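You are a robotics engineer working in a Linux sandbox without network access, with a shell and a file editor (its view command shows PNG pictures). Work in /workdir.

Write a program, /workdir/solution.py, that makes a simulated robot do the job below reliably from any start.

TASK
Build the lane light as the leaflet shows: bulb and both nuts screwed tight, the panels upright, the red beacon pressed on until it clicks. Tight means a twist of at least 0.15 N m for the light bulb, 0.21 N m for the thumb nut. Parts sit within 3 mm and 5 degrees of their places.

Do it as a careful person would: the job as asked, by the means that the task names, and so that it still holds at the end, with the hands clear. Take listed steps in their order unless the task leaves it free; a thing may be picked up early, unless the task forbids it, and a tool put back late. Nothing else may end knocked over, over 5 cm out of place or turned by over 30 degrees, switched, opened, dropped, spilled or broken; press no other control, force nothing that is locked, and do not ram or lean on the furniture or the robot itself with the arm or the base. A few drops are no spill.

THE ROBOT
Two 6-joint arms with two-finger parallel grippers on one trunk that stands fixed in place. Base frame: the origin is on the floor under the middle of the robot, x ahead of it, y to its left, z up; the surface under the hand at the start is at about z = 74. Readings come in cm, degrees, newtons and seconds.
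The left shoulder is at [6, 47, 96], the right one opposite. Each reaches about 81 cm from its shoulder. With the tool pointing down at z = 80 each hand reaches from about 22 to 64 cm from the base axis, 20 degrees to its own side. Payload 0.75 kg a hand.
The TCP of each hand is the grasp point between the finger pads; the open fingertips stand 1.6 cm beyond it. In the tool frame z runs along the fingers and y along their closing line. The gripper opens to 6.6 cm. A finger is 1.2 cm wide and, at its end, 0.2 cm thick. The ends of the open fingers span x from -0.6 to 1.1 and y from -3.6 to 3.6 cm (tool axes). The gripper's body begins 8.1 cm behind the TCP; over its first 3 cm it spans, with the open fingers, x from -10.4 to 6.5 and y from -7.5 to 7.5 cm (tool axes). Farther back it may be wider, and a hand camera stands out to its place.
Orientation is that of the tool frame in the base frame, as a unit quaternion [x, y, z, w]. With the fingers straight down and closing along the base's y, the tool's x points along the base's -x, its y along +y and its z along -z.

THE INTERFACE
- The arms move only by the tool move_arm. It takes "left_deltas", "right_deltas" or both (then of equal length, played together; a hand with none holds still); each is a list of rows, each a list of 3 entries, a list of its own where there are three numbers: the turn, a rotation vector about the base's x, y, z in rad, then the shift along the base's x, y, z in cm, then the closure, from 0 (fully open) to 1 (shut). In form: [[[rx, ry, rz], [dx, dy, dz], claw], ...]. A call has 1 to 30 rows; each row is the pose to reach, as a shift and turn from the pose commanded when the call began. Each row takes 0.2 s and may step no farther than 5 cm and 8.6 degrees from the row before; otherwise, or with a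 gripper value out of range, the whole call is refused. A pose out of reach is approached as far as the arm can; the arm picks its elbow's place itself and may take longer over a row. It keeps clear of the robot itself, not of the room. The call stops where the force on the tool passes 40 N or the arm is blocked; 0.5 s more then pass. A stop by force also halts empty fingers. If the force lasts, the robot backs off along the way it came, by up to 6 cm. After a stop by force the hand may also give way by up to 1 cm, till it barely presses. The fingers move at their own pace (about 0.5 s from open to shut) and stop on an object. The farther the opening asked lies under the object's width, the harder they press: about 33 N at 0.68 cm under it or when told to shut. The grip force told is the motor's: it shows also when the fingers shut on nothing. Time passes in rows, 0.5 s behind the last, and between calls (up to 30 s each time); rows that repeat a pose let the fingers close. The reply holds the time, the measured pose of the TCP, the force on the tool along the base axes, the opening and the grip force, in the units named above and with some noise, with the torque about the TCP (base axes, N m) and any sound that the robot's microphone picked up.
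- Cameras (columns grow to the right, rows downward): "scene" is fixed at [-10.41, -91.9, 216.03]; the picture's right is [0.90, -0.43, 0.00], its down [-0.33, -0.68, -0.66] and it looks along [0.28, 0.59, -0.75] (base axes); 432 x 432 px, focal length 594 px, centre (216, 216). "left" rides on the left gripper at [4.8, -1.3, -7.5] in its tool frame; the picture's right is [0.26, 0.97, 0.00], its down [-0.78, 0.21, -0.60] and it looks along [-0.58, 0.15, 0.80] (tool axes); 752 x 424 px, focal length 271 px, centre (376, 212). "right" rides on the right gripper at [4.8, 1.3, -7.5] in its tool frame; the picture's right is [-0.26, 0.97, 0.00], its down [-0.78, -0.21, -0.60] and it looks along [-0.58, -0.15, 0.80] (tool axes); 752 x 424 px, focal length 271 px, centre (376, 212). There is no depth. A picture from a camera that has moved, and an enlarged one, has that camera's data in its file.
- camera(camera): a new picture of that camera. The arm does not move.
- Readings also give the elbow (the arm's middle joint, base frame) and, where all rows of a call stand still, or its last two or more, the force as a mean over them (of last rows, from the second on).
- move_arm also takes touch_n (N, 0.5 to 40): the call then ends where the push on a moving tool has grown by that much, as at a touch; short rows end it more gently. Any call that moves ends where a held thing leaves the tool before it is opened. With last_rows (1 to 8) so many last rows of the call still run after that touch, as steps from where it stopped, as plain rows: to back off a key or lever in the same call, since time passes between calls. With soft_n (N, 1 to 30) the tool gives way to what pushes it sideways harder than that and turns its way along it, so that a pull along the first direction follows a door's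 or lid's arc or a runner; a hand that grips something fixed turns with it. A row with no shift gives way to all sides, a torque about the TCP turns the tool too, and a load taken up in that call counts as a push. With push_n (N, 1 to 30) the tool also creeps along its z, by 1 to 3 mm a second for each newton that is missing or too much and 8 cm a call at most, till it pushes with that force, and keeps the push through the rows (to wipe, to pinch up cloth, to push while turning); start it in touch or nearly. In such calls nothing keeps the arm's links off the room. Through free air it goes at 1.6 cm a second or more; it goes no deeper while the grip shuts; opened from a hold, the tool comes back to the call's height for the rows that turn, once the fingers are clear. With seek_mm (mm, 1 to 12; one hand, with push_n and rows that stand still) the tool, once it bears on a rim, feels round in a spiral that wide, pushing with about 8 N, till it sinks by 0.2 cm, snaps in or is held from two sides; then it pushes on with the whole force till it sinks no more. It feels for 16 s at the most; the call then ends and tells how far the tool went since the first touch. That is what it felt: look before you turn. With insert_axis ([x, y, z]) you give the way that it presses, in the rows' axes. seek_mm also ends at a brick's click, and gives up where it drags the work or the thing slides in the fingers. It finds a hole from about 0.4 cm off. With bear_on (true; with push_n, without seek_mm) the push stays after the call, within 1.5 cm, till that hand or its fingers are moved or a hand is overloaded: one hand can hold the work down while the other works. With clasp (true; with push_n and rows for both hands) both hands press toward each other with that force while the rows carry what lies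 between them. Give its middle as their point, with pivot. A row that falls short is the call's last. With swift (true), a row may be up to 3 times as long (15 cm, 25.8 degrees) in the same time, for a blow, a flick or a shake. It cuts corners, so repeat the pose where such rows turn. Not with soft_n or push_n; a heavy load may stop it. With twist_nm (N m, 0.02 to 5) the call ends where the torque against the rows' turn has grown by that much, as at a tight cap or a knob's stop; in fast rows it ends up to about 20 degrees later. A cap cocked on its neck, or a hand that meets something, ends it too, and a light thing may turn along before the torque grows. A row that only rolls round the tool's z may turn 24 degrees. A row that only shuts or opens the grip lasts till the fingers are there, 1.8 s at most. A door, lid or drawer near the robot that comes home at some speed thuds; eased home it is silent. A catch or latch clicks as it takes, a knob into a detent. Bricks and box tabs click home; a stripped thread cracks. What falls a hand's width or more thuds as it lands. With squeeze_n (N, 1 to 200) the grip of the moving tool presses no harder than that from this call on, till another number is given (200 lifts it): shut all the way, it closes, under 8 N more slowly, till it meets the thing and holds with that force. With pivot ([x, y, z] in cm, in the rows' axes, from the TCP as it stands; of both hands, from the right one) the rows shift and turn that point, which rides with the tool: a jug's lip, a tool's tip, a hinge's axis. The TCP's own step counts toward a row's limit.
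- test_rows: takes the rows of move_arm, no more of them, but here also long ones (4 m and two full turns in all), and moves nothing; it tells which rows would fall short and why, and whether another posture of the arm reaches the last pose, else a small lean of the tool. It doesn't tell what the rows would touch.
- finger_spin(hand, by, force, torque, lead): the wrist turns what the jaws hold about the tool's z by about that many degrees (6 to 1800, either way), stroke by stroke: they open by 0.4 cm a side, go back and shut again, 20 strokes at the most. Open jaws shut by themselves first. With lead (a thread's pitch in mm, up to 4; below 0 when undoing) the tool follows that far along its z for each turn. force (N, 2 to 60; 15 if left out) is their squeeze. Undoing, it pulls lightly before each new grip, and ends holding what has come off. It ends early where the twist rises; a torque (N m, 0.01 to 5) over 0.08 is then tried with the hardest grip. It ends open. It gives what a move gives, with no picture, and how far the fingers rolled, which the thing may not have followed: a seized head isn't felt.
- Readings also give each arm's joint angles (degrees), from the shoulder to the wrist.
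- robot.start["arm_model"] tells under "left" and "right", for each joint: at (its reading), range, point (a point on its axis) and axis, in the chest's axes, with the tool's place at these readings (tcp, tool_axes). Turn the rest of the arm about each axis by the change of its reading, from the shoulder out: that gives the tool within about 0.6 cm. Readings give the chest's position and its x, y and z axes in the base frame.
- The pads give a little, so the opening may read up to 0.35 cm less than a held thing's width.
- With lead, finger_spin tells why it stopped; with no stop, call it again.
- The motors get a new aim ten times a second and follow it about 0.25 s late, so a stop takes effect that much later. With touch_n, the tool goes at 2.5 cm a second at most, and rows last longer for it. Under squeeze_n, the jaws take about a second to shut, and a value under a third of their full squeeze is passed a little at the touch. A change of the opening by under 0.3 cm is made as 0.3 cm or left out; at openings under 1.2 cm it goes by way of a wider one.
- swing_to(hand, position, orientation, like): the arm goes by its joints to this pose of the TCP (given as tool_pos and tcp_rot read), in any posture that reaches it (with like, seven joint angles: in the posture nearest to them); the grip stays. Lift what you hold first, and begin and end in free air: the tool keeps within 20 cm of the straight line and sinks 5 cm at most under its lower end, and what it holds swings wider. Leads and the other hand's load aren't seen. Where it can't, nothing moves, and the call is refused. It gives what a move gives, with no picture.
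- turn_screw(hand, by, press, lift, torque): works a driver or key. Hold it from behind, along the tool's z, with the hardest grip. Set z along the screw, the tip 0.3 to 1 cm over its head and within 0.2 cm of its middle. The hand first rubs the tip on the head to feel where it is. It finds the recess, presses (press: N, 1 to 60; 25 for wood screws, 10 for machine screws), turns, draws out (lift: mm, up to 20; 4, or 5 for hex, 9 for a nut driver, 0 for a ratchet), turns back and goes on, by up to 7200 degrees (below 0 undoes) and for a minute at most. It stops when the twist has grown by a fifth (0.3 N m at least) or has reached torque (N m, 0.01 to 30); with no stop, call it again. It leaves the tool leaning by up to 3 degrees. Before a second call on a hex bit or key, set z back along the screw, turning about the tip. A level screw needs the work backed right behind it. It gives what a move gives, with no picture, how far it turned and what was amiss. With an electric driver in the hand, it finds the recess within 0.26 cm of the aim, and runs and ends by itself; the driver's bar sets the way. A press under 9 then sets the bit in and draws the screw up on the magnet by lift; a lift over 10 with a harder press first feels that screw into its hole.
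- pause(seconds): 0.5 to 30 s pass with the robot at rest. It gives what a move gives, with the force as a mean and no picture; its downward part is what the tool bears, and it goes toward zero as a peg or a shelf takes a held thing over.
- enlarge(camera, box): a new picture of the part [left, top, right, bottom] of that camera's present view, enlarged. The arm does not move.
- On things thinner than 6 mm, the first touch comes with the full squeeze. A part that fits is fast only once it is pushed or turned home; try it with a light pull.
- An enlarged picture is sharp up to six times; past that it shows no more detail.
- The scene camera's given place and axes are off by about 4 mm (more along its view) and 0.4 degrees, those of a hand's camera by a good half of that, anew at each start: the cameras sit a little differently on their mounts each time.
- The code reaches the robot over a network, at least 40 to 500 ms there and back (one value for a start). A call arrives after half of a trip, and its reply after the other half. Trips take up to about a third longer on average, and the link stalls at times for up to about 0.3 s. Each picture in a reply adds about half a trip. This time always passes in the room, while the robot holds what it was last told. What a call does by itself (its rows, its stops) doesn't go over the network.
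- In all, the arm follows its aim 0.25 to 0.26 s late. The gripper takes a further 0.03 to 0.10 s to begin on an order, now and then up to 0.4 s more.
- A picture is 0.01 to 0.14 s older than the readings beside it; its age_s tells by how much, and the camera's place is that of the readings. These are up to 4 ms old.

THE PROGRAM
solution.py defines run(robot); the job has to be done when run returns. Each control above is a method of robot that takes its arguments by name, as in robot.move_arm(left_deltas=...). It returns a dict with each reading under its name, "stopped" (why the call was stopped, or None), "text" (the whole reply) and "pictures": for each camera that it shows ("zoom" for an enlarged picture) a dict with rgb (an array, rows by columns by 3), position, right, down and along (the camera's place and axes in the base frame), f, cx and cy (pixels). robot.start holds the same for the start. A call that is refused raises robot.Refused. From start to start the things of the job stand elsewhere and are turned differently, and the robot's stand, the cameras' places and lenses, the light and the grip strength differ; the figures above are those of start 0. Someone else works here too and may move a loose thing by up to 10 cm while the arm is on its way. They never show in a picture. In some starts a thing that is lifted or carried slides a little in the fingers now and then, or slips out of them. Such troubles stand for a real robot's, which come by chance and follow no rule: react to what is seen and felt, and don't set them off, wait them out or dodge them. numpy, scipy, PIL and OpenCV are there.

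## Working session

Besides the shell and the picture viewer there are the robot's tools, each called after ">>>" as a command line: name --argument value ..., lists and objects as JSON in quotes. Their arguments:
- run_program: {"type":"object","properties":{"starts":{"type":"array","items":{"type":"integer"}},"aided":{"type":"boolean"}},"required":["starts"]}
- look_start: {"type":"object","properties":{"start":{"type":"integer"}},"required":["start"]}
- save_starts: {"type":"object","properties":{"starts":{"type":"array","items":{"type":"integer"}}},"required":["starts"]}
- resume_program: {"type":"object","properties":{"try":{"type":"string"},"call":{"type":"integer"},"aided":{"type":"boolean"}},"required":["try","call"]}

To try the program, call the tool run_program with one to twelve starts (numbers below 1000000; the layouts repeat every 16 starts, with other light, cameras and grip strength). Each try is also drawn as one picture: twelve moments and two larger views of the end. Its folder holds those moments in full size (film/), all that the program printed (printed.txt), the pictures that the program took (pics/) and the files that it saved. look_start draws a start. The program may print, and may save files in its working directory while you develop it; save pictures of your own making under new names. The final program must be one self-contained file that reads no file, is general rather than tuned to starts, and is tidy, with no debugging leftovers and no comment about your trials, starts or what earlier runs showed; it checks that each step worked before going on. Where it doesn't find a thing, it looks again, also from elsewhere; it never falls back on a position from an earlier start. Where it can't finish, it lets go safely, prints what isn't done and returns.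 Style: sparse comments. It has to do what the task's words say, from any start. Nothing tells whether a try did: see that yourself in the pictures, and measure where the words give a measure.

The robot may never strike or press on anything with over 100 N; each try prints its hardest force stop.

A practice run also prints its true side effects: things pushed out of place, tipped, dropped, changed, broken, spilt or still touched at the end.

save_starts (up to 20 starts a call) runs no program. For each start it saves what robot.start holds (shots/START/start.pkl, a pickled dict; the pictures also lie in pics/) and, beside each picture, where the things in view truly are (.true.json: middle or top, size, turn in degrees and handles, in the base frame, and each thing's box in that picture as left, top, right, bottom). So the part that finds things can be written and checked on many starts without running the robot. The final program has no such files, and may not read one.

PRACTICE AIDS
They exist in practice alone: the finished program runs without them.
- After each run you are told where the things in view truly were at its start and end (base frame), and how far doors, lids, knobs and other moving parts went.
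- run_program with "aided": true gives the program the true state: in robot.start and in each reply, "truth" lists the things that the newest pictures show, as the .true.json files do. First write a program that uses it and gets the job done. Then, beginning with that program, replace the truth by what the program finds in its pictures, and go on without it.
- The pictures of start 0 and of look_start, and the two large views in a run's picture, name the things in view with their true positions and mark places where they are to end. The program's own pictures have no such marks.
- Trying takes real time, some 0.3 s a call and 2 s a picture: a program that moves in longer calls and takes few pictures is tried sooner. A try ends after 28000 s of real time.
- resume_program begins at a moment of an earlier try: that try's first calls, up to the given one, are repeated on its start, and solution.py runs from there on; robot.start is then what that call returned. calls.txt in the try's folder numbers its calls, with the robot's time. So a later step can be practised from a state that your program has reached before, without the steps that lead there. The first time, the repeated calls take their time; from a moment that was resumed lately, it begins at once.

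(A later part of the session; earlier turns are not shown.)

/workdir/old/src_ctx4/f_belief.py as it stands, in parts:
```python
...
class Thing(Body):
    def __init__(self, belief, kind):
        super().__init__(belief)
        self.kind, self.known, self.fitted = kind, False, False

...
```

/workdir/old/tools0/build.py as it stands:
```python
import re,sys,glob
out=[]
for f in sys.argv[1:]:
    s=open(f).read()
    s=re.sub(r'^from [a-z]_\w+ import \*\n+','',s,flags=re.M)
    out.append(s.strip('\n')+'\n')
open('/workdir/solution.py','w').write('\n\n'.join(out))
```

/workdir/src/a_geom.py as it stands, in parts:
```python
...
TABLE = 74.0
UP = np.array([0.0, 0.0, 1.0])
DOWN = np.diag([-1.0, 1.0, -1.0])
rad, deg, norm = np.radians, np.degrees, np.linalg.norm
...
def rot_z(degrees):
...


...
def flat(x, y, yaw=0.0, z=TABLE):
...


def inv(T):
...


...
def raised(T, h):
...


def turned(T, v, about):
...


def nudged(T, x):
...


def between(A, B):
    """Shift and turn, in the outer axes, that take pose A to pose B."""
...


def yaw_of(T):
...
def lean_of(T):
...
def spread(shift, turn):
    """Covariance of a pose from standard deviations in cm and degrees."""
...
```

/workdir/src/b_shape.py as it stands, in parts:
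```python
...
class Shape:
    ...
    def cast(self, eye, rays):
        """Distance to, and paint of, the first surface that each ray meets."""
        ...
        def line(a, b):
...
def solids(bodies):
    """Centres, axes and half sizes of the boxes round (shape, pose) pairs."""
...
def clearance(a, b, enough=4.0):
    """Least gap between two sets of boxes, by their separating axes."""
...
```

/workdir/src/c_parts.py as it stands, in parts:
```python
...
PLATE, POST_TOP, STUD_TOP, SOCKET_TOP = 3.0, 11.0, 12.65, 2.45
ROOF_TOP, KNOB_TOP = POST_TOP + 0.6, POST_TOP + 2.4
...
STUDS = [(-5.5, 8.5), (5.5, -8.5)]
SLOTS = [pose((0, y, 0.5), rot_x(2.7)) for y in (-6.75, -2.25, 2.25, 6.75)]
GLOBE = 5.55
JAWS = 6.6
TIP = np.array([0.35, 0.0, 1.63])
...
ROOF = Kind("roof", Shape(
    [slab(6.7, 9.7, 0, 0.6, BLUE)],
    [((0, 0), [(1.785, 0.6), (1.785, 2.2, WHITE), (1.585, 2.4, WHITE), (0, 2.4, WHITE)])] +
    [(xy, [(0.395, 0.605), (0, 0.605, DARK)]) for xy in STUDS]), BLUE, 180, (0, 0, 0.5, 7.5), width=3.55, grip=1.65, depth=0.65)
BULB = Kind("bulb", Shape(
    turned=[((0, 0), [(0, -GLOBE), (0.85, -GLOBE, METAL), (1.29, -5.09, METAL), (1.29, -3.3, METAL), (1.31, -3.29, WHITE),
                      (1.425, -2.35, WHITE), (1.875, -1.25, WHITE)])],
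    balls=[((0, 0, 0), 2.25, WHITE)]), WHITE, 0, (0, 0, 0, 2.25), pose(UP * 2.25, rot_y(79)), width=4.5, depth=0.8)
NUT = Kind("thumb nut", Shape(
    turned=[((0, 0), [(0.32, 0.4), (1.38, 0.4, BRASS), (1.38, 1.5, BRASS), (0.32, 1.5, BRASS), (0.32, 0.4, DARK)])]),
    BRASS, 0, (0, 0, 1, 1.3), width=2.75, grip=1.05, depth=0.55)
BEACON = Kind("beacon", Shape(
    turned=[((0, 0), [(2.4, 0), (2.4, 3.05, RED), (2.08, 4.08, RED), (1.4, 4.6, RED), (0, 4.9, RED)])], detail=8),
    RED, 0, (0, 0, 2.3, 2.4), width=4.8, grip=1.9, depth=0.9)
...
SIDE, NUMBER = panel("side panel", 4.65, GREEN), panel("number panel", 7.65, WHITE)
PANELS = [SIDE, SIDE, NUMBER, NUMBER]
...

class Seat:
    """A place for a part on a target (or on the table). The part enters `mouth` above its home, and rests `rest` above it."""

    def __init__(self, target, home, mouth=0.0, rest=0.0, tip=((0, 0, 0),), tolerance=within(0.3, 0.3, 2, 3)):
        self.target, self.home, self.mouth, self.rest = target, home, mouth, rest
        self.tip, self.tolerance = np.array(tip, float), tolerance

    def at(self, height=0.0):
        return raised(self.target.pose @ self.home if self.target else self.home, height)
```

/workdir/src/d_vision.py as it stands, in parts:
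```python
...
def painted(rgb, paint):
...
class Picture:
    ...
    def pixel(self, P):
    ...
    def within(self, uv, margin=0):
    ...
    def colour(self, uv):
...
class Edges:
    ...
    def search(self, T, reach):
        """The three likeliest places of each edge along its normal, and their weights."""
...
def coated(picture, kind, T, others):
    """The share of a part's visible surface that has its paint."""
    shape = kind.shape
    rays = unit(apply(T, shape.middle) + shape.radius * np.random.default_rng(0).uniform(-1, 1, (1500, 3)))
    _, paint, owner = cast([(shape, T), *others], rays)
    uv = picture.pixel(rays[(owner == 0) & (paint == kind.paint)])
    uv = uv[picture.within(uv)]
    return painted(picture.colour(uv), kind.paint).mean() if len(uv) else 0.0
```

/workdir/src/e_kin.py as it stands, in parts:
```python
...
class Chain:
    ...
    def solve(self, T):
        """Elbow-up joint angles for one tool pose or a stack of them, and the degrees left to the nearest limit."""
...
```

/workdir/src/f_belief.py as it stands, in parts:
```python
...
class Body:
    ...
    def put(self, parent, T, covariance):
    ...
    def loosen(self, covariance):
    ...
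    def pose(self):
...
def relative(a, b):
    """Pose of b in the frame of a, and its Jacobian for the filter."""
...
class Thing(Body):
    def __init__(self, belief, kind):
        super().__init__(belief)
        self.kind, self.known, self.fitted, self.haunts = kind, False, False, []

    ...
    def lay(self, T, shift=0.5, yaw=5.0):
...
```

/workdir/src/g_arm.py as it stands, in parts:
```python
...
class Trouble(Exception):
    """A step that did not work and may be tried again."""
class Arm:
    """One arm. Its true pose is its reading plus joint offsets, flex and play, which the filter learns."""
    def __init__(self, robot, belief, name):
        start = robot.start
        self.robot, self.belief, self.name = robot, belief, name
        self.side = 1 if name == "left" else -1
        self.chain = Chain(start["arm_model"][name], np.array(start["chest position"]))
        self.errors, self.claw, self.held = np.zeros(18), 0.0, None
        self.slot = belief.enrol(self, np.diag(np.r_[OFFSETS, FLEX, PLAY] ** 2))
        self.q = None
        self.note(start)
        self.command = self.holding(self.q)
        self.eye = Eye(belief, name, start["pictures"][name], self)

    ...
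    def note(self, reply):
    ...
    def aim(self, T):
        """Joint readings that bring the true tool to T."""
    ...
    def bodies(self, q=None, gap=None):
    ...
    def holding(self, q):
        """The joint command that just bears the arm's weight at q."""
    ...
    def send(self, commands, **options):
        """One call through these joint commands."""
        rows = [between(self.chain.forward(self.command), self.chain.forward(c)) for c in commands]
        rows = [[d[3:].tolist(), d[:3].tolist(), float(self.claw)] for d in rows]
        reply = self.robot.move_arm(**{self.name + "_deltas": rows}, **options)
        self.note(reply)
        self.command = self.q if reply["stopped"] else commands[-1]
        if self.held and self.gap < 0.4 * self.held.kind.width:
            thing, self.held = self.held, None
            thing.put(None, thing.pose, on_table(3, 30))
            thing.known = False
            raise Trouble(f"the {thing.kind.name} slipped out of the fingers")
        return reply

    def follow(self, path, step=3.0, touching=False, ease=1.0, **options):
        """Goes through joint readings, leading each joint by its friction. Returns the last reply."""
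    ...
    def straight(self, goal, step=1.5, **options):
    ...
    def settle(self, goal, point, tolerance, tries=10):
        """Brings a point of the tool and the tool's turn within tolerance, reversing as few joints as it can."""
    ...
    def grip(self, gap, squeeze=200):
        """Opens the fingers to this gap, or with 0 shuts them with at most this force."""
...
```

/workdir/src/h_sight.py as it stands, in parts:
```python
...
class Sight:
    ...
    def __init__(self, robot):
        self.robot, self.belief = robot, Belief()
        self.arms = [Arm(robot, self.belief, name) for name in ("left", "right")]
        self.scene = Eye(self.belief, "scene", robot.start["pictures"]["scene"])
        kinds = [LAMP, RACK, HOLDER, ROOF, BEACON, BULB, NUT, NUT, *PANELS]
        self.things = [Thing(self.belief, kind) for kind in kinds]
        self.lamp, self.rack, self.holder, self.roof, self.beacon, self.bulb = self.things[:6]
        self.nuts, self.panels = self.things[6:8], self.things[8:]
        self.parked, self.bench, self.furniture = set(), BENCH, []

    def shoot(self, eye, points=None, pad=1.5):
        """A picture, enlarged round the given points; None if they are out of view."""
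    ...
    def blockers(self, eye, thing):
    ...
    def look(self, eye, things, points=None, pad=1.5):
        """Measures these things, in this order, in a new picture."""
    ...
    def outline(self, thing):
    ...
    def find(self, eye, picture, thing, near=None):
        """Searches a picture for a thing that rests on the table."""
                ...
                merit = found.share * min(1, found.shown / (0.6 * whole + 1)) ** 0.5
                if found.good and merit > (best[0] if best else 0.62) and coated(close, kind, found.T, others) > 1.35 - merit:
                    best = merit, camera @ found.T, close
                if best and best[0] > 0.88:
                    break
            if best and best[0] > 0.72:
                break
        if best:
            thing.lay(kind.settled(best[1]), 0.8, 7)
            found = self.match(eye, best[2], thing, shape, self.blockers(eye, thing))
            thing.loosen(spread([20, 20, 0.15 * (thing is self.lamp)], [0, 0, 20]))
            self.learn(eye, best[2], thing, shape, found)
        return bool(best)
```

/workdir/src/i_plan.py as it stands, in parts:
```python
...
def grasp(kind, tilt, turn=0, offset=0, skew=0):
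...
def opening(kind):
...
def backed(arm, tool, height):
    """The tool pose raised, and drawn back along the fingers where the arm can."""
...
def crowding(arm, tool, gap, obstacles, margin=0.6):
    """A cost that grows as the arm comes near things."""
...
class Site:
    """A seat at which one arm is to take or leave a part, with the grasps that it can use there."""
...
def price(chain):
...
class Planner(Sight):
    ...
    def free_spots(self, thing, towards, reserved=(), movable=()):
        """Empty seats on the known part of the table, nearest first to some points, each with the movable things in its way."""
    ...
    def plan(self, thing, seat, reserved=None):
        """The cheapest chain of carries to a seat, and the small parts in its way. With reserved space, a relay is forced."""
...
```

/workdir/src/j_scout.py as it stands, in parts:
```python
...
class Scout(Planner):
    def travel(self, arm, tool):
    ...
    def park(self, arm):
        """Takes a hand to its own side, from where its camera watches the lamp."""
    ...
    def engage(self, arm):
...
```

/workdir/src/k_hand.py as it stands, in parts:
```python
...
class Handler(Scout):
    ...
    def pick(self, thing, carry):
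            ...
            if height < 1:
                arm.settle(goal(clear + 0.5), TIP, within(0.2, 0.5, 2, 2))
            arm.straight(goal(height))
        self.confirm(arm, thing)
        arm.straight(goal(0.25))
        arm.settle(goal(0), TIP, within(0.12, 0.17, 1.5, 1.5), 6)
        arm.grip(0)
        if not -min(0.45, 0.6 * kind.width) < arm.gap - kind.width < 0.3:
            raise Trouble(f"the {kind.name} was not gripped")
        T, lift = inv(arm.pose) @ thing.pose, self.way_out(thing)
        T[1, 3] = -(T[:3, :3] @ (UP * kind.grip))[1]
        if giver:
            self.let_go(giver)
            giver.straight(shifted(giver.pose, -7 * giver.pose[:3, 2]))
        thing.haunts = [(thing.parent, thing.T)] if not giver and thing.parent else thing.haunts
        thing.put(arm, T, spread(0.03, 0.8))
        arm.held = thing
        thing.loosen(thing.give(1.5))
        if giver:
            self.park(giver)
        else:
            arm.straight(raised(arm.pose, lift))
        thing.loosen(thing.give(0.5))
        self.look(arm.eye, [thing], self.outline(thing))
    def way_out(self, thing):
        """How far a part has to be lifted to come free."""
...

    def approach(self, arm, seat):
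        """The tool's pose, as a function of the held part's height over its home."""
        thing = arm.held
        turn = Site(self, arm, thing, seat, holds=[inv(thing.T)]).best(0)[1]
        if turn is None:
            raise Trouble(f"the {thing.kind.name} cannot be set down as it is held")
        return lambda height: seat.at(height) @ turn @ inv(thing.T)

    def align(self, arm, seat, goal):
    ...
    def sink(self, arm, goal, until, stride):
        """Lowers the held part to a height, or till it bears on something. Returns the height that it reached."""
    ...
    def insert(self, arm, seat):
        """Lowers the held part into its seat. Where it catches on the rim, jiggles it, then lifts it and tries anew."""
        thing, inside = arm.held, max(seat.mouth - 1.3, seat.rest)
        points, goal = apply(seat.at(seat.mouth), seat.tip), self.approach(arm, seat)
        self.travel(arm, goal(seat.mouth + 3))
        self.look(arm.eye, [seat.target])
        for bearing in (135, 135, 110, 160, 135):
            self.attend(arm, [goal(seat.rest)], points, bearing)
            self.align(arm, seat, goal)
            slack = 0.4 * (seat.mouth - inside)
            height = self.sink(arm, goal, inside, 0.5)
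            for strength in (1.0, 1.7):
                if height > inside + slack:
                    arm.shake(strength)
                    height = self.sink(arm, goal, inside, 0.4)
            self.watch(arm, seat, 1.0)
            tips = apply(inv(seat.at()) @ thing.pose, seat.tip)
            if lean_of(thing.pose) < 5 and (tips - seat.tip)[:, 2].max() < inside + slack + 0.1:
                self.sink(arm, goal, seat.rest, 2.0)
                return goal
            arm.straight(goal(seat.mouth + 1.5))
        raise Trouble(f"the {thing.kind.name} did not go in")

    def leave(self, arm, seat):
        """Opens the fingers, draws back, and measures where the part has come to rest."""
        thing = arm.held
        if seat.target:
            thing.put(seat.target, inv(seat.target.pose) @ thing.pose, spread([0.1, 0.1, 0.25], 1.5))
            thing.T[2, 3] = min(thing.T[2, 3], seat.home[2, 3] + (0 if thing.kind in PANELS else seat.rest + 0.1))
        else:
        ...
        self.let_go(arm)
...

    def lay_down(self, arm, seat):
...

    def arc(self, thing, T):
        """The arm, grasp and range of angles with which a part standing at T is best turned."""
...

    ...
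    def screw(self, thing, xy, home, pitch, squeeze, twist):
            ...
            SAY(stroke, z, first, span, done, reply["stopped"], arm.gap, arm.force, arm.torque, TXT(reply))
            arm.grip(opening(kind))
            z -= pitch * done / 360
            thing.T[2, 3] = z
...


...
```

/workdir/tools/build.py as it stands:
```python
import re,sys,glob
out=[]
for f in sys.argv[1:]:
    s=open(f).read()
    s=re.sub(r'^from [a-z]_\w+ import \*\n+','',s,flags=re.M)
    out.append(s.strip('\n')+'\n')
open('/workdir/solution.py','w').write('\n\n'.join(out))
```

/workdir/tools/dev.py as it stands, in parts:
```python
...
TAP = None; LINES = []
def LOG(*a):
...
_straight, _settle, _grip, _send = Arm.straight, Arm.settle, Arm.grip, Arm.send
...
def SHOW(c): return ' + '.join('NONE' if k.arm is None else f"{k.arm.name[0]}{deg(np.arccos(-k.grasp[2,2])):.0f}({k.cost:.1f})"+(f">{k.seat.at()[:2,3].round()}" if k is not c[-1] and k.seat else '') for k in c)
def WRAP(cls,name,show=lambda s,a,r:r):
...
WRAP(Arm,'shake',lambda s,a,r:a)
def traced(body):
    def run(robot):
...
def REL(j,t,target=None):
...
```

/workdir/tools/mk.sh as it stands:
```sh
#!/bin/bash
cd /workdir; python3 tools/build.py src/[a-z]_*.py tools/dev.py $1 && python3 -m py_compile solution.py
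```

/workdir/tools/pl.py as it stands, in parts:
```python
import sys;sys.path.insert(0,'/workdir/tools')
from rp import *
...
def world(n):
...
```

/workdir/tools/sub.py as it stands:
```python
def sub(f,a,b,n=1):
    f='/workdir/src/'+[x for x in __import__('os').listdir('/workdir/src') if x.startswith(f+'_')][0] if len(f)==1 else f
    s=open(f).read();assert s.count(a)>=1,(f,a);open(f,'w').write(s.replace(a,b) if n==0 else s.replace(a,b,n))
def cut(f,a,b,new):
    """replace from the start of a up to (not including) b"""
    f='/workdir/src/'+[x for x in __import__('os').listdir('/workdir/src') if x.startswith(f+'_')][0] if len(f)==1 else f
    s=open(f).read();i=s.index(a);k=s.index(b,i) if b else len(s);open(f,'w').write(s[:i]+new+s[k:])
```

```bash
cd /workdir; grep -n "12[4-9]\]" runs/023_start13/log.txt | cut -c1-150; python3 - <<'E'
import sys;sys.path.insert(0,'/workdir/tools')
from sub import *
sub('g','''self.errors, self.claw, self.held = np.zeros(18), 0.0, None''','''self.errors, self.claw, self.held, self.heard = np.zeros(18), 0.0, None, ""''')
sub('g','''        self.note(reply)
        self.command = self.q if''','''        self.note(reply)
        self.heard += "".join(line for line in reply["text"].splitlines() if line.startswith("heard"))
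        self.command = self.q if''')
sub('f','self.kind, self.known, self.fitted, self.haunts = kind, False, False, []','self.kind, self.known, self.fitted = kind, False, False')
sub('d','''    """The share of a part's visible surface that has its paint."""''','''    """The share of a part's visible surface that has its paint; all of it where little is visible."""''')
sub('d','''    uv = picture.pixel(rays[(owner == 0) & (paint == kind.paint)])
    uv = uv[picture.within(uv)]
    return painted(picture.colour(uv), kind.paint).mean() if len(uv) else 0.0''','''    uv = picture.pixel(rays[(owner == 0) & (paint == kind.paint)])
    uv, whole = uv[picture.within(uv)], (cast([(shape, T)], rays)[1] == kind.paint).sum()
    return painted(picture.colour(uv), kind.paint).mean() if len(uv) > 0.3 * whole else 1.0''')
sub('c','''class Seat:''','''class Thread:
    """How a part is screwed on: its pitch in cm, the fingers' squeeze in N, and the twist in N m that ends it."""

    def __init__(self, pitch, squeeze, twist):
        self.pitch, self.squeeze, self.twist = pitch, squeeze, twist


class Seat:''')
sub('k','''        thing.haunts = [(thing.parent, thing.T)] if not giver and thing.parent else thing.haunts
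''','')
sub('k','''            raise Trouble(f"the {kind.name} was not gripped")''','''            arm.grip(opening(kind))
            raise Trouble(f"the {kind.name} was not gripped")''')
cut('k','    def arc(self, thing, T):',None,'''    def check(self, arm, thing, seat, rest):
        """Makes sure that a part stands upright in its seat, no higher than `rest`."""
        eyes = arm.eye, self.other(arm).eye, self.scene
        thing.known = any([self.look(eye, [seat.target, thing], self.outline(thing), 3)[1].good for eye in eyes])
        off = (inv(seat.home) @ thing.T)[:3, 3]
        if not thing.known or norm(off[:2]) > 0.45 or off[2] > rest + 0.25 or lean_of(inv(seat.home) @ thing.T) > 5:
            raise Trouble(f"the {thing.kind.name} does not sit right")

    def press(self, arm):
        """Pushes the held part straight down, harder and harder, till it is heard to snap home."""
        start, push = arm.pose, np.zeros(6)
        while "snap" not in arm.heard and push[2] > -6 and arm.force[2] < 34:
            push += np.r_[0.03 * arm.force[:2], -0.3, -0.7 * between(start, arm.pose)[3:]]
            if arm.send([arm.holding(arm.aim(nudged(start, push)))] * 2)["stopped"]:
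                break
        arm.follow([arm.q], touching=True)

    def arc(self, thing, T):
        """The arm, grasp, first angle and span with which a part standing at T is best turned."""
        best, angles = (-99, None), np.arange(0, -360, -10)
        for arm, tilt in itertools.product(self.arms, sorted(range(-60, 61, 6), key=abs)):
            hold, obstacles = grasp(thing.kind, tilt), self.obstacles(arm, [thing], False)
            tools = np.array([T @ pose(R=rot_z(a)) @ hold for a in angles])
            free = np.minimum(*(arm.chain.solve(tools + pose(UP * h) - pose())[1] for h in (0, 2.5))) > 4
            if min(free.sum() * 10, 200) - 2 * abs(tilt) > best[0]:
                free = [ok and np.isfinite(crowding(arm, tool, opening(thing.kind), obstacles)) for ok, tool in zip(free, tools)]
                runs = [(free[i:] + free[:i] + [False]).index(False) for i in range(len(free))]
                span = min(10 * max(runs) - 10, 270)
                if span >= 40 and min(span, 200) - 2 * abs(tilt) > best[0]:
                    first = angles[np.argmax(runs)] - (10 * max(runs) - 10 - span) / 2
                    best = min(span, 200) - 2 * abs(tilt), (arm, hold, first, span)
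        if best[1] is None:
            raise Trouble(f"no hand can turn the {thing.kind.name}")
        return best[1]

    def height(self, arm, thing, seat):
        """Measures how high a part stands over its home."""
        thing.loosen(spread([0.01, 0.01, 0.1], 0.1))
        own = self.look(arm.eye, [self.lamp, thing])[1]
        other = self.look(self.other(arm).eye, [self.lamp, thing], self.outline(thing), 4)[1]
        if not own.good and not other.good:
            thing.known = False
            raise Trouble(f"the {thing.kind.name} is not where it was")
        return thing.T[2, 3] - seat.home[2, 3]

    def screw(self, thing, seat, thread):
        """Turns a part down, stroke by stroke, till it is home and a fresh grip cannot turn it either."""
        kind, z = thing.kind, thing.T[2, 3] - seat.home[2, 3]
        arm, hold, first, span = self.arc(thing, seat.at(z))
        tool = lambda angle, z: seat.at(z) @ pose(R=rot_z(first - angle)) @ hold
        angle = lambda: (first - yaw_of(inv(seat.at()) @ arm.pose @ inv(hold)) + 40) % 360 - 40

        def stroke(a, b, z, pitch, pace, **options):
            angles = np.linspace(a, b, int(abs(b - a) / pace) + 2)[1:]
            return arm.follow([arm.aim(tool(c, z - pitch * (c - a) / 360)) for c in angles], **options)["stopped"] or ""

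        self.engage(arm)
        arm.claw = 1 - opening(kind) / JAWS
        self.travel(arm, tool(0, z + 2.5))
        z = self.height(arm, thing, seat)
        arm.straight(tool(0, z))
        total, jams, stops = 0, 0, 0
        while stops < 2:
            z = self.height(arm, thing, seat)
            if jams > 2 or total * thread.pitch / 360 > 2 * seat.rest:
                raise Trouble(f"the {kind.name} does not go down its thread")
            arm.settle(tool(0, z), TIP, within(0.12, 0.15, 1.5, 4))
            arm.grip(0, thread.squeeze)
            free = 360 * (z - 0.12) / thread.pitch
            end, pace = (min(span, free), 4.8) if free > 110 else (min(span, 110), 3.8)
            stopped = stroke(0, end, z, thread.pitch, pace, touching=True, twist_nm=thread.twist)
            done = angle()
            z -= thread.pitch * done / 360
            if "torque" in stopped and z > 0.3 * seat.rest:
                jams += 1
                stroke(done, -15, z, thread.pitch, 3.8, touching=True)
                done = angle()
            stops = min(stops + 1, 1 + (done < 30)) if "torque" in stopped and z <= 0.3 * seat.rest else 0
            total += max(done, 10)
            arm.grip(opening(kind))
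            thing.T[2, 3] = seat.home[2, 3] + max(z, 0)
            if stops < 2:
                stroke(done, 0, max(z, 0), 0, 4.8)
        arm.straight(backed(arm, arm.pose, 4))
        self.check(arm, thing, seat, 0)
''')
open('/workdir/src/l_job.py','w').write('''from k_hand import *


# ---------------------------------------------------------------- the job

class Job(Handler):
    def __init__(self, robot):
        super().__init__(robot)
        lamp, snug = self.lamp, lambda lean, yaw: within(0.08, 0.3, lean, yaw)
        self.seats = {
            BULB: [Seat(lamp, pose(UP * (0.4 + GLOBE)), SOCKET_TOP - 0.4, 0.9, [-UP * GLOBE], within(0.1, 0.3, 1, 9))],
            SIDE: [slot(SIDE, lamp, flat(0, y, 0, 0), POST_TOP) for y in (-8.33, 8.33)],
            NUMBER: [slot(NUMBER, lamp, flat(x, 0, 90, 0), POST_TOP) for x in (5.33, -5.33)],
            ROOF: [Seat(lamp, pose(UP * POST_TOP), STUD_TOP - POST_TOP, 0, [(*xy, 0) for xy in STUDS], snug(0.7, 0.45))],
            NUT: [Seat(lamp, pose((*xy, ROOF_TOP)), STUD_TOP - ROOF_TOP, 0.6, tolerance=snug(1.5, 9)) for xy in STUDS],
            BEACON: [Seat(lamp, pose(UP * ROOF_TOP), KNOB_TOP - ROOF_TOP, 0.2, tolerance=snug(1.2, 9))]}

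    def berths(self, thing):
        """The free seats in which a part can stand, on the lamp or elsewhere."""
        seats = self.seats.get(thing.kind, []) + [self.cup] * (thing is self.bulb)
        seats += [slot(thing.kind, self.rack, T, 1.5) for T in SLOTS if thing.kind in PANELS]
        return [seat for seat in seats if not any(t.known and t is not thing and seat.holds(t) for t in self.things)]

    def refresh(self):
        """Finds again the loose things that are no longer seen in their places."""
        picture = self.shoot(self.scene)
        for thing in self.holder, self.roof, self.beacon, *self.nuts:
            if thing.known and not thing.parent:
                if coated(picture, thing.kind, relative(self.scene, thing)[0], self.blockers(self.scene, thing)) < 0.15:
                    thing.known = False
                    self.find(self.scene, picture, thing, thing.pose[:3, 3])

    def relocate(self, thing):
        """Finds a lost part: in a seat under where it last was, or on the table."""
        last = thing.pose
        for arm in self.arms:
            self.park(arm)
        for seat in self.berths(thing):
            if norm((seat.at() - last)[:2, 3]) < 3:
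                arm = min(self.arms, key=lambda arm: norm(arm.chain.shoulder - last[:3, 3]))
                thing.put(seat.target, raised(seat.home, seat.rest), spread([0.2, 0.2, 0.3 * seat.mouth], 2))
                if sum(self.look(eye, [seat.target, thing], self.outline(thing), 4)[1].share > 0.75
                       for eye in (arm.eye, self.other(arm).eye, self.scene)) > 1:
                    thing.known = True
                    return
        self.search([thing], last[:3, 3])

    def deposit(self, arm, seat):
        thing = arm.held
        if seat.target:
            self.insert(arm, seat)
            self.leave(arm, seat)
            self.check(arm, thing, seat, seat.rest)
        else:
            self.lay_down(arm, seat)

    def put_aside(self, arm):
        """Frees a hand: a panel goes back into the rack, anything else onto the table."""
        thing = arm.held
        if thing.kind in PANELS:
            seats = [seat for seat in self.berths(thing) if seat.target is self.rack]
        else:
            seats = (seat for seat, _ in self.free_spots(thing, [arm.chain.shoulder, self.lamp.pose[:3, 3]]))
        for seat in seats:
            if self.reaches(arm, seat):
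                return self.deposit(arm, seat)
        raise Trouble(f"there is no place for the {thing.kind.name}")

    def choose(self, kind):
        """The next part of a kind and its seat: the seat that is hardest to serve, with the part that serves it best."""
        parts = [thing for thing in self.things if thing.kind is kind and not thing.fitted]
        seats = [seat for seat in self.seats[kind] if not any(t.fitted and seat.holds(t) for t in self.things)]
        for thing in parts:
            if not thing.known:
                self.relocate(thing)
            for seat in seats:
                if seat.holds(thing) or thing.carried and self.reaches(thing.parent, seat):
                    return thing, seat
            if thing.carried:
                self.put_aside(thing.parent)
        self.refresh()
        if kind in PANELS:
            seats = [min((seat, seat.early(2.5)), key=lambda s: price(self.plan(parts[0], s)[0]) + 2 * s.rest) for seat in seats]
        if len(parts) == 1:
            return parts[0], seats[0]
        prices = np.array([[price(self.plan(thing, seat)[0]) for seat in seats] for thing in parts])
        order = min(([0, 1], [1, 0]), key=lambda order: np.minimum(prices[order, [0, 1]], 99).sum())
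        hardest = prices[order, [0, 1]].argmax()
        return parts[order[hardest]], seats[hardest]

    def fetch(self, thing, seat):
        """Passes a part on, over the table or from hand to hand, till a hand holds it that can fit it. Returns that arm."""
        for _ in range(6):
            if thing.carried and self.reaches(thing.parent, seat):
                return thing.parent
            if thing.carried:
                self.put_aside(thing.parent)
            part, (chain, blockers) = thing, self.plan(thing, seat)
            if blockers:
                part, reserved = blockers[0], [(thing.kind.shape, chain[0].seat.at())]
                chain = min((self.plan(part, s, reserved)[0] for s in self.seats[part.kind]), key=price)
            if np.isinf(price(chain)):
                raise Trouble(f"no hand can take the {part.kind.name} to its place")
            carry = chain[0]
            self.pick(part, carry)
            if carry.meeting is not None:
                self.travel(carry.arm, carry.meeting @ carry.grasp)
                self.pick(part, chain[1])
            elif carry.seat is not seat:
                self.deposit(carry.arm, carry.seat)
        raise Trouble(f"the {thing.kind.name} did not get to its place")

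    def fit_next(self, kind, thread):
        thing, seat = self.choose(kind)
        if not (thread and seat.holds(thing) and lean_of(thing.pose) < 5 and thing.pose[2, 3] < seat.at(seat.rest + 0.25)[2, 3]):
            arm = self.fetch(thing, seat)
            arm.heard = ""
            self.insert(arm, seat)
            if kind is BEACON:
                self.press(arm)
            self.leave(arm, seat)
            self.check(arm, thing, seat, seat.rest if thread else 0)
            if kind is BEACON and "snap" not in arm.heard:
                raise Trouble("the beacon did not click")
        if thread:
            self.screw(thing, seat, thread)
        thing.put(self.lamp, seat.home, spread(0.04, 0.2))
        thing.fitted = True

    def recover(self):
        """Takes the working hands up and clear."""
        for arm in self.arms:
            if arm not in self.parked and arm.pose[2, 3] < TABLE + 30:
                if arm.claw == 1 and not arm.held:
                    arm.grip(min(JAWS, arm.gap + 2))
                goal = raised(arm.pose, self.way_out(arm.held)) if arm.held else backed(arm, arm.pose, 5)
                if arm.chain.solve(goal)[1] > -4:
                    arm.straight(goal)

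    def persist(self, tries, action, *arguments):
        """Whether an action worked in so many tries."""
        for attempt in range(tries):
            try:
                if attempt:
                    self.recover()
                action(*arguments)
                return True
            except (Trouble, self.robot.Refused) as trouble:
                print("setback:", trouble)
        return False

    def finish(self):
        self.recover()
        for arm in self.arms:
            if arm.held:
                self.put_aside(arm)
        for arm in self.arms:
            self.park(arm)

    def build(self):
        """Works through the leaflet. Returns the names of the parts that are not fitted."""
        bulb, nut = Thread(0.36, 18, 0.3), Thread(0.1, 200, 0.3)
        steps = [(BULB, bulb), *((kind, None) for kind in (*PANELS, ROOF)), (NUT, nut), (NUT, nut), (BEACON, None)]
        if self.persist(3, self.survey):
            while steps and self.persist(7, self.fit_next, *steps[0]):
                steps.pop(0)
        self.persist(3, self.finish)
        return [kind.name for kind, _ in steps]


def run(robot):
    missing = Job(robot).build()
    print("Not done: " + ", ".join(missing) if missing else "The lane light is built.")
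''')
sub('c','''        return raised(self.target.pose @ self.home if self.target else self.home, height)''','''        return raised(self.target.pose @ self.home if self.target else self.home, height)

    def holds(self, thing):
        return thing.parent is self.target and thing.kind is not ROOF and norm((thing.T - self.home)[:2, 3]) < 1

    def early(self, rest):
        """The same seat, for a part that is let go higher up and slides home."""
        return Seat(self.target, self.home, self.mouth, rest, self.tip, self.tolerance)


def slot(kind, target, home, mouth):
    half = kind.shape.halves[0, 0]
    return Seat(target, home, mouth, 0, [(-half, 0, 0), (half, 0, 0)], within(0.1, 0.3, 1, 0.6))''')
sub('c','''thing.parent is self.target and thing.kind is not ROOF and norm((thing.T - self.home)[:2, 3]) < 1''','''thing.parent is self.target and norm((thing.T - self.home)[:3, 3] * [1, 1, 0.2]) < 1 and thing.kind in self.kinds''')
E
grep -n "stage\|holder" src/i_plan.py src/h_sight.py
```

```text
151:[125]   grip right (6.6,) gap 6.59 0.10
152:[126]   straight right [-0.09  0.16  0.18  0.18 -0.11  0.14] F [ 4.2  6.1 -0.1]
153:[127]     see right base NO 14/27 [-0.04  0.03  0.    0.01  0.02  0.04] 0.7s
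154:[127]     see right beacon ok 32/33 [-0.1   0.01  0.21  0.03 -0.25  0.01] 0.1s
155:[127] beacon [ 0.39  0.49 11.45 -1.69 -2.17]
156:[128]     see left base ok 88/92 [ 0.01 -0.01 -0.02  0.03 -0.03  0.05] 0.0s
157:[128]     see left beacon NO 11/37 [ 0.01  0.   -0.01 -0.03  0.04  0.  ] 0.0s
158:[128] beacon [ 0.39  0.49 11.45 -1.69 -2.17]
159:[129]     see scene base NO 0/0 [0. 0. 0. 0. 0. 0.] 0.0s
160:[129]     see scene beacon NO 7/19 [-0.01 -0.01  0.    0.13 -0.11 -0.  ] 0.2s
161:[129] beacon [ 0.39  0.49 11.45 -1.69 -2.17]
162:[129] r30(4.6)
src/i_plan.py:223:        if thing is self.bulb and self.holder.known and thing.parent is not self.holder:
src/i_plan.py:224:            stage = self.sites(thing, Seat(self.holder, pose(UP * (0.3 + GLOBE)), 1.7, 0, [-UP * GLOBE], within(0.1, 0.3, 1.5, 9)))
src/i_plan.py:225:            targets.append((stage, [cheapest(stage, last)]))
src/h_sight.py:19:        self.lamp, self.rack, self.holder, self.roof, self.beacon, self.bulb = self.things[:6]
```

```bash
cd /workdir; python3 - <<'E'
import sys;sys.path.insert(0,'/workdir/tools')
from sub import *
sub('c',' and thing.kind in self.kinds','')
sub('h','''        self.parked, self.bench,''','''        self.cup = Seat(self.holder, pose(UP * (0.3 + GLOBE)), 1.7, 0, [-UP * GLOBE], within(0.1, 0.3, 1.5, 9))
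        self.parked, self.bench,''')
sub('i','''Seat(self.holder, pose(UP * (0.3 + GLOBE)), 1.7, 0, [-UP * GLOBE], within(0.1, 0.3, 1.5, 9)))''','self.cup)')
sub('l','''        return [seat for seat in seats if not any(t.known and t is not thing and seat.holds(t) for t in self.things)]''',
'''        alike = self.panels if thing in self.panels else self.nuts
        return [seat for seat in seats if not any(t.known and t is not thing and seat.holds(t) for t in alike)]''')
sub('l','any(t.fitted and seat.holds(t)','any(t.fitted and t.kind is kind and seat.holds(t)')
sub('l','''        if not (thread and seat.holds(thing) and lean_of(thing.pose) < 5 and thing.pose[2, 3] < seat.at(seat.rest + 0.25)[2, 3]):''',
'''        rest = seat.rest if thread else 0
        if kind is BEACON or not seat.bears(thing, rest):''')
sub('l','self.check(arm, thing, seat, seat.rest if thread else 0)','self.check(arm, thing, seat, rest)')
sub('c','''    def early(self''','''    def bears(self, thing, rest):
        """Whether a part stands upright in this seat, no higher than `rest`."""
        T = inv(self.home) @ thing.T
        return self.holds(thing) and norm(T[:2, 3]) < 0.45 and T[2, 3] < rest + 0.25 and lean_of(T) < 5

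    def early(self''')
cut('k','''        """Makes sure that a part stands''','''            raise Trouble(f"the {thing.kind.name} does not sit''','''        eyes = arm.eye, self.other(arm).eye, self.scene
        thing.known = any([self.look(eye, [seat.target, thing], self.outline(thing), 3)[1].good for eye in eyes])
        if not thing.known or not seat.bears(thing, rest):
''')
cut('k','''            thing.put(seat.target, inv(seat.target.pose) @ thing.pose''','''        else:
            thing.lay(''','''            height = np.clip((thing.pose - seat.at())[2, 3], 0, 0 if thing.kind in (*PANELS, BEACON) else seat.rest + 0.1)
            thing.put(seat.target, raised(seat.home, height), spread([0.1, 0.1, 0.25], 1.5))
''')
sub('k','''"""Opens the fingers, draws back, and measures where the part has come to rest."""''','"""Opens the fingers and draws back."""')
sub('k','''    def approach(self, arm, seat):
        """The tool's pose, as a function of the held part's height over its home."""
        thing = arm.held
        turn = Site(self, arm, thing, seat, holds=[inv(thing.T)]).best(0)[1]
        if turn is None:
            raise Trouble(f"the {thing.kind.name} cannot be set down as it is held")
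        return lambda height: seat.at(height) @ turn @ inv(thing.T)
''','''    def approach(self, arm, seat):
        """The tool's pose, as a function of the held part's height over its home; None if the arm can't get there."""
        thing = arm.held
        turn = Site(self, arm, thing, seat, holds=[inv(thing.T)]).best(0)[1]
        return None if turn is None else lambda height: seat.at(height) @ turn @ inv(thing.T)
''')
sub('l','self.reaches(','self.approach(',0)
sub('l','''        thing = arm.held
        if seat.target:
            self.insert''','''        thing = arm.held
        if not self.approach(arm, seat):
            self.put_aside(arm)
        elif seat.target:
            self.insert''')
sub('k','''                self.sink(arm, goal, seat.rest, 2.0)
                return goal''','''                self.sink(arm, goal, seat.rest, 2.0)
                return''')
sub('/workdir/tools/dev.py','def traced(body):','''WRAP(Handler,'height',lambda s,a,r:f'{r:.2f} {REL(s,a[1])}')
WRAP(Planner,'plan',lambda s,a,r:f'{a[0].kind.name} {a[1].at()[:2,3]} rest {a[1].rest} {SHOW(r[0])} {len(r[1])}')
WRAP(Handler,'arc',lambda s,a,r:f'{r[0].name} tilt {lean_of(r[1]@pose(R=DOWN)):.0f} {r[2:]}')
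WRAP(Handler,'check',lambda s,a,r:f'{a[1].kind.name} {REL(s,a[1],a[2].target)}')
def send(self,commands,**k):
    r=_send(self,commands,**k)
    if 'twist_nm' in k or len(commands)==2 and self.held: LOG('   send',self.name,len(commands),'F',self.force,'T',self.torque,'gap',self.gap,self.pose[:3,3],deg(self.pose[:2,2]))
    return r
Arm.send=send
_print=print
def print(*a):
    if not str(a[0]).startswith('['): LOG('PRINT',*a);a=(f'[{TAP.n}]',)+a
    _print(*a)
_fit_next=Job.fit_next
def fit_next(self,kind,thread):
    LOG('STEP',kind.name,f't={TAP.time:.0f}')
    try: _fit_next(self,kind,thread)
    finally: open('log.txt', 'w').write('\\n'.join(LINES) + '\\n')
Job.fit_next=fit_next
def traced(body):''')
E
echo 'run=traced(run)' > /tmp/full.py; tools/mk.sh /tmp/full.py; cat > /tmp/a1.py <<'E'
import sys;sys.path.insert(0,'/workdir/tools')
from pl import *
for n in range(16):
    j=world(n);L=j.lamp;out=[]
    def arc(t,seat):
        try:
            a,h,f,s=j.arc(t,seat.at(seat.rest));out.append(f'{t.kind.name[:5]} {a.name} tilt {lean_of(h@pose(R=DOWN)):.0f} span {s}')
        except Trouble as e: out.append(str(e))
    arc(j.bulb,j.seats[BULB][0])
    for t,s in zip([j.bulb,*j.panels,j.roof],[*j.seats[BULB],*j.seats[SIDE],*j.seats[NUMBER],*j.seats[ROOF]]): t.put(L,s.home,np.zeros((6,6)))
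    for t,s in zip(j.nuts,j.seats[NUT]): arc(t,s)
    print(n,' | '.join(out))
E
python3 /tmp/a1.py
```

```text
0 bulb left tilt 0 span 270 | thumb left tilt 0 span 270 | thumb left tilt 12 span 130
1 bulb left tilt 0 span 270 | thumb left tilt 0 span 270 | thumb left tilt 36 span 90
2 bulb left tilt 18 span 120 | thumb left tilt 0 span 270 | thumb right tilt 48 span 80
3 bulb right tilt 0 span 270 | thumb left tilt 0 span 270 | thumb right tilt 0 span 270
4 bulb left tilt 0 span 270 | thumb left tilt 0 span 270 | thumb left tilt 36 span 90
5 bulb left tilt 0 span 270 | thumb left tilt 0 span 270 | thumb left tilt 42 span 100
6 bulb left tilt 0 span 270 | thumb left tilt 0 span 270 | thumb left tilt 36 span 90
7 bulb left tilt 0 span 270 | thumb left tilt 0 span 270 | thumb left tilt 0 span 270
8 bulb left tilt 0 span 270 | thumb left tilt 0 span 270 | thumb left tilt 24 span 110
9 bulb left tilt 0 span 270 | thumb left tilt 0 span 270 | thumb left tilt 42 span 100
10 bulb left tilt 0 span 270 | thumb left tilt 0 span 270 | thumb left tilt 36 span 120
11 no hand can turn the bulb | thumb left tilt 0 span 270 | thumb right tilt 36 span 90
12 bulb left tilt 0 span 270 | thumb left tilt 0 span 270 | thumb left tilt 24 span 120
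13 bulb left tilt 0 span 270 | thumb left tilt 0 span 270 | thumb right tilt 18 span 130
14 bulb left tilt 0 span 270 | thumb left tilt 0 span 270 | thumb left tilt 30 span 90
15 bulb left tilt 0 span 270 | thumb left tilt 0 span 270 | thumb left tilt 30 span 100
```

```bash
cd /workdir; cat > /tmp/a2.py <<'E'
import sys;sys.path.insert(0,'/workdir/tools')
from pl import *
for n in (11,):
    j=world(n);t=j.bulb;seat=j.seats[BULB][0]
    for arm in j.arms:
      ob=j.obstacles(arm,[t],False)
      for tilt in (-36,-30,-27,-24,-21,-18,-15,15,18,21,24,27,30,36):
        hold=grasp(BULB,tilt);row=''
        for a in range(0,-360,-5):
            T=seat.at(0.0)@pose(R=rot_z(a))@hold
            r=min(arm.chain.solve(raised(T,h))[1] for h in (0,3.4))
            if r<0: row+='.';continue
            *links,f=arm.bodies(arm.chain.solve(T)[0],6.6)
            c=min(clearance(solids(links),ob),clearance(solids([f]),ob)+.58)
            row+='x' if c<0 else str(min(9,int(c*5))) if r>4 else 'abcdefghij'[min(9,int(c*5))]
        print(arm.name[0],f'{tilt:4d}',row)
E
python3 /tmp/a2.py
```

```text
l  -36 ..................................xx0xxxxxx0x.xxxxxxxxxxx...............
l  -30 ...................................110xx1131...xxxxx1131................
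l  -27 ....................................20x12351...xxxxx225.................
l  -24 ....................................c0134562...0000124h.................
l  -21 ......................................d5576e...b2223d...................
l  -18 ........................................hjhf...eeee.....................
l  -15 ........................................................................
l   15 ........................................................................
l   18 ........bbb.............................................................
l   21 ...hj741xxxxxxxx........................................................
l   24 .c568730xxxxxxxx1f......................................................
l   27 c034673xxxxxxxxx14i.....................................................
l   30 2003463xxxxxxxxx047e...................................................d
l   36 00xx023xxxxxxxxx0120x.................................................a0
r  -36 .................xxxxxxxxx..a0xxxxxx0x..................................
r  -30 ..................d1xx0122..d431111b....................................
r  -27 ...................c1x024e...75322c.....................................
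r  -24 .....................a025g...975ee......................................
r  -21 ........................fg...jj.........................................
r  -18 ........................................................................
r  -15 ........................................................................
r   15 ........................................................................
r   18 ........................................................................
r   21 ........................................................................
r   24 ..........................................................xxxxxxx0dh....
r   27 ........................................................bxxxxxxxxx376e..
r   30 .......................................................e0xxxxxxxxx36433d
r   36 0....................................................b20xxxxxxxxxx320000
```

```bash
cd /workdir; python3 - <<'E'
import sys;sys.path.insert(0,'/workdir/tools')
from sub import *
cut('k','    def arc(self, thing, T):','    def height(','''    def arc(self, thing, seat):
        """The arm, grasp, first angle and span with which a part in its seat is best turned."""
        best, angles = (-np.inf, None), np.arange(0, -360, -5)
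        for tilt, arm in itertools.product(sorted(range(-60, 61, 3), key=abs), self.arms):
            hold, obstacles = grasp(thing.kind, tilt), self.obstacles(arm, [thing], False)
            tools = np.array([seat.at() @ pose(R=rot_z(a)) @ hold for a in angles])
            free = np.minimum(*(arm.chain.solve(tools + pose(UP * h) - pose())[1] for h in (0, seat.rest))) > 3
            merit = lambda span: np.log(np.clip(span, 1, 200)) - abs(tilt) / 40
            if merit(5 * free.sum()) > best[0]:
                free = [ok and np.isfinite(crowding(arm, tool, opening(thing.kind), obstacles, 0.5)) for ok, tool in zip(free, tools)]
                runs = [5 * (free[i:] + free[:i] + [False]).index(False) - 5 for i in range(len(free))]
                span = min(max(runs), 270)
                if span >= 20 and merit(span) > best[0]:
                    best = merit(span), (arm, hold, angles[np.argmax(runs)] - (max(runs) - span) / 2, span)
        if best[1] is None:
            raise Trouble(f"no hand can turn the {thing.kind.name}")
        return best[1]

''')
sub('k','self.arc(thing, seat.at(z))','self.arc(thing, seat)')
sub('k','self.travel(arm, tool(0, z + 2.5))','self.travel(arm, backed(arm, tool(0, z), 3))')
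sub('k','''        total, jams, stops = 0, 0, 0
        while stops < 2:
            z = self.height(arm, thing, seat)
''','''        total, due, jams, stops = 0, 0, 0, 0
        while stops < 2:
            if total >= due:
                z, due = self.height(arm, thing, seat), total + 200
''')
sub('k','''            total += max(done, 10)
''','''            total, due = total + max(done, 10), 0 if stopped else due
''')
E
sed -i 's/j.arc(t,seat.at(seat.rest))/j.arc(t,seat)/' /tmp/a1.py; time python3 /tmp/a1.py; tools/mk.sh /tmp/full.py
```

```text
0 bulb left tilt 0 span 270 | thumb left tilt 0 span 270 | thumb left tilt 6 span 145
1 bulb left tilt 0 span 270 | thumb left tilt 0 span 270 | thumb left tilt 36 span 105
2 bulb left tilt 15 span 130 | thumb left tilt 0 span 270 | thumb right tilt 45 span 85
3 bulb right tilt 0 span 270 | thumb left tilt 0 span 270 | thumb right tilt 0 span 270
4 bulb left tilt 0 span 270 | thumb left tilt 0 span 270 | thumb left tilt 33 span 95
5 bulb left tilt 0 span 270 | thumb left tilt 0 span 270 | thumb left tilt 36 span 95
6 bulb left tilt 0 span 270 | thumb left tilt 0 span 270 | thumb left tilt 36 span 105
7 bulb left tilt 0 span 270 | thumb left tilt 0 span 270 | thumb left tilt 0 span 270
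8 bulb left tilt 0 span 270 | thumb left tilt 0 span 270 | thumb left tilt 21 span 120
9 bulb left tilt 0 span 270 | thumb left tilt 0 span 270 | thumb left tilt 36 span 95
10 bulb left tilt 0 span 270 | thumb left tilt 0 span 270 | thumb left tilt 27 span 115
11 bulb left tilt 21 span 25 | thumb left tilt 0 span 270 | thumb right tilt 36 span 105
12 bulb left tilt 0 span 270 | thumb left tilt 0 span 270 | thumb left tilt 21 span 130
13 bulb left tilt 0 span 270 | thumb left tilt 0 span 270 | thumb right tilt 12 span 140
14 bulb left tilt 0 span 270 | thumb left tilt 0 span 270 | thumb left tilt 30 span 105
15 bulb left tilt 0 span 270 | thumb left tilt 0 span 270 | thumb left tilt 24 span 100
real	0m10.314s
user	0m10.164s
sys	0m0.229s
```

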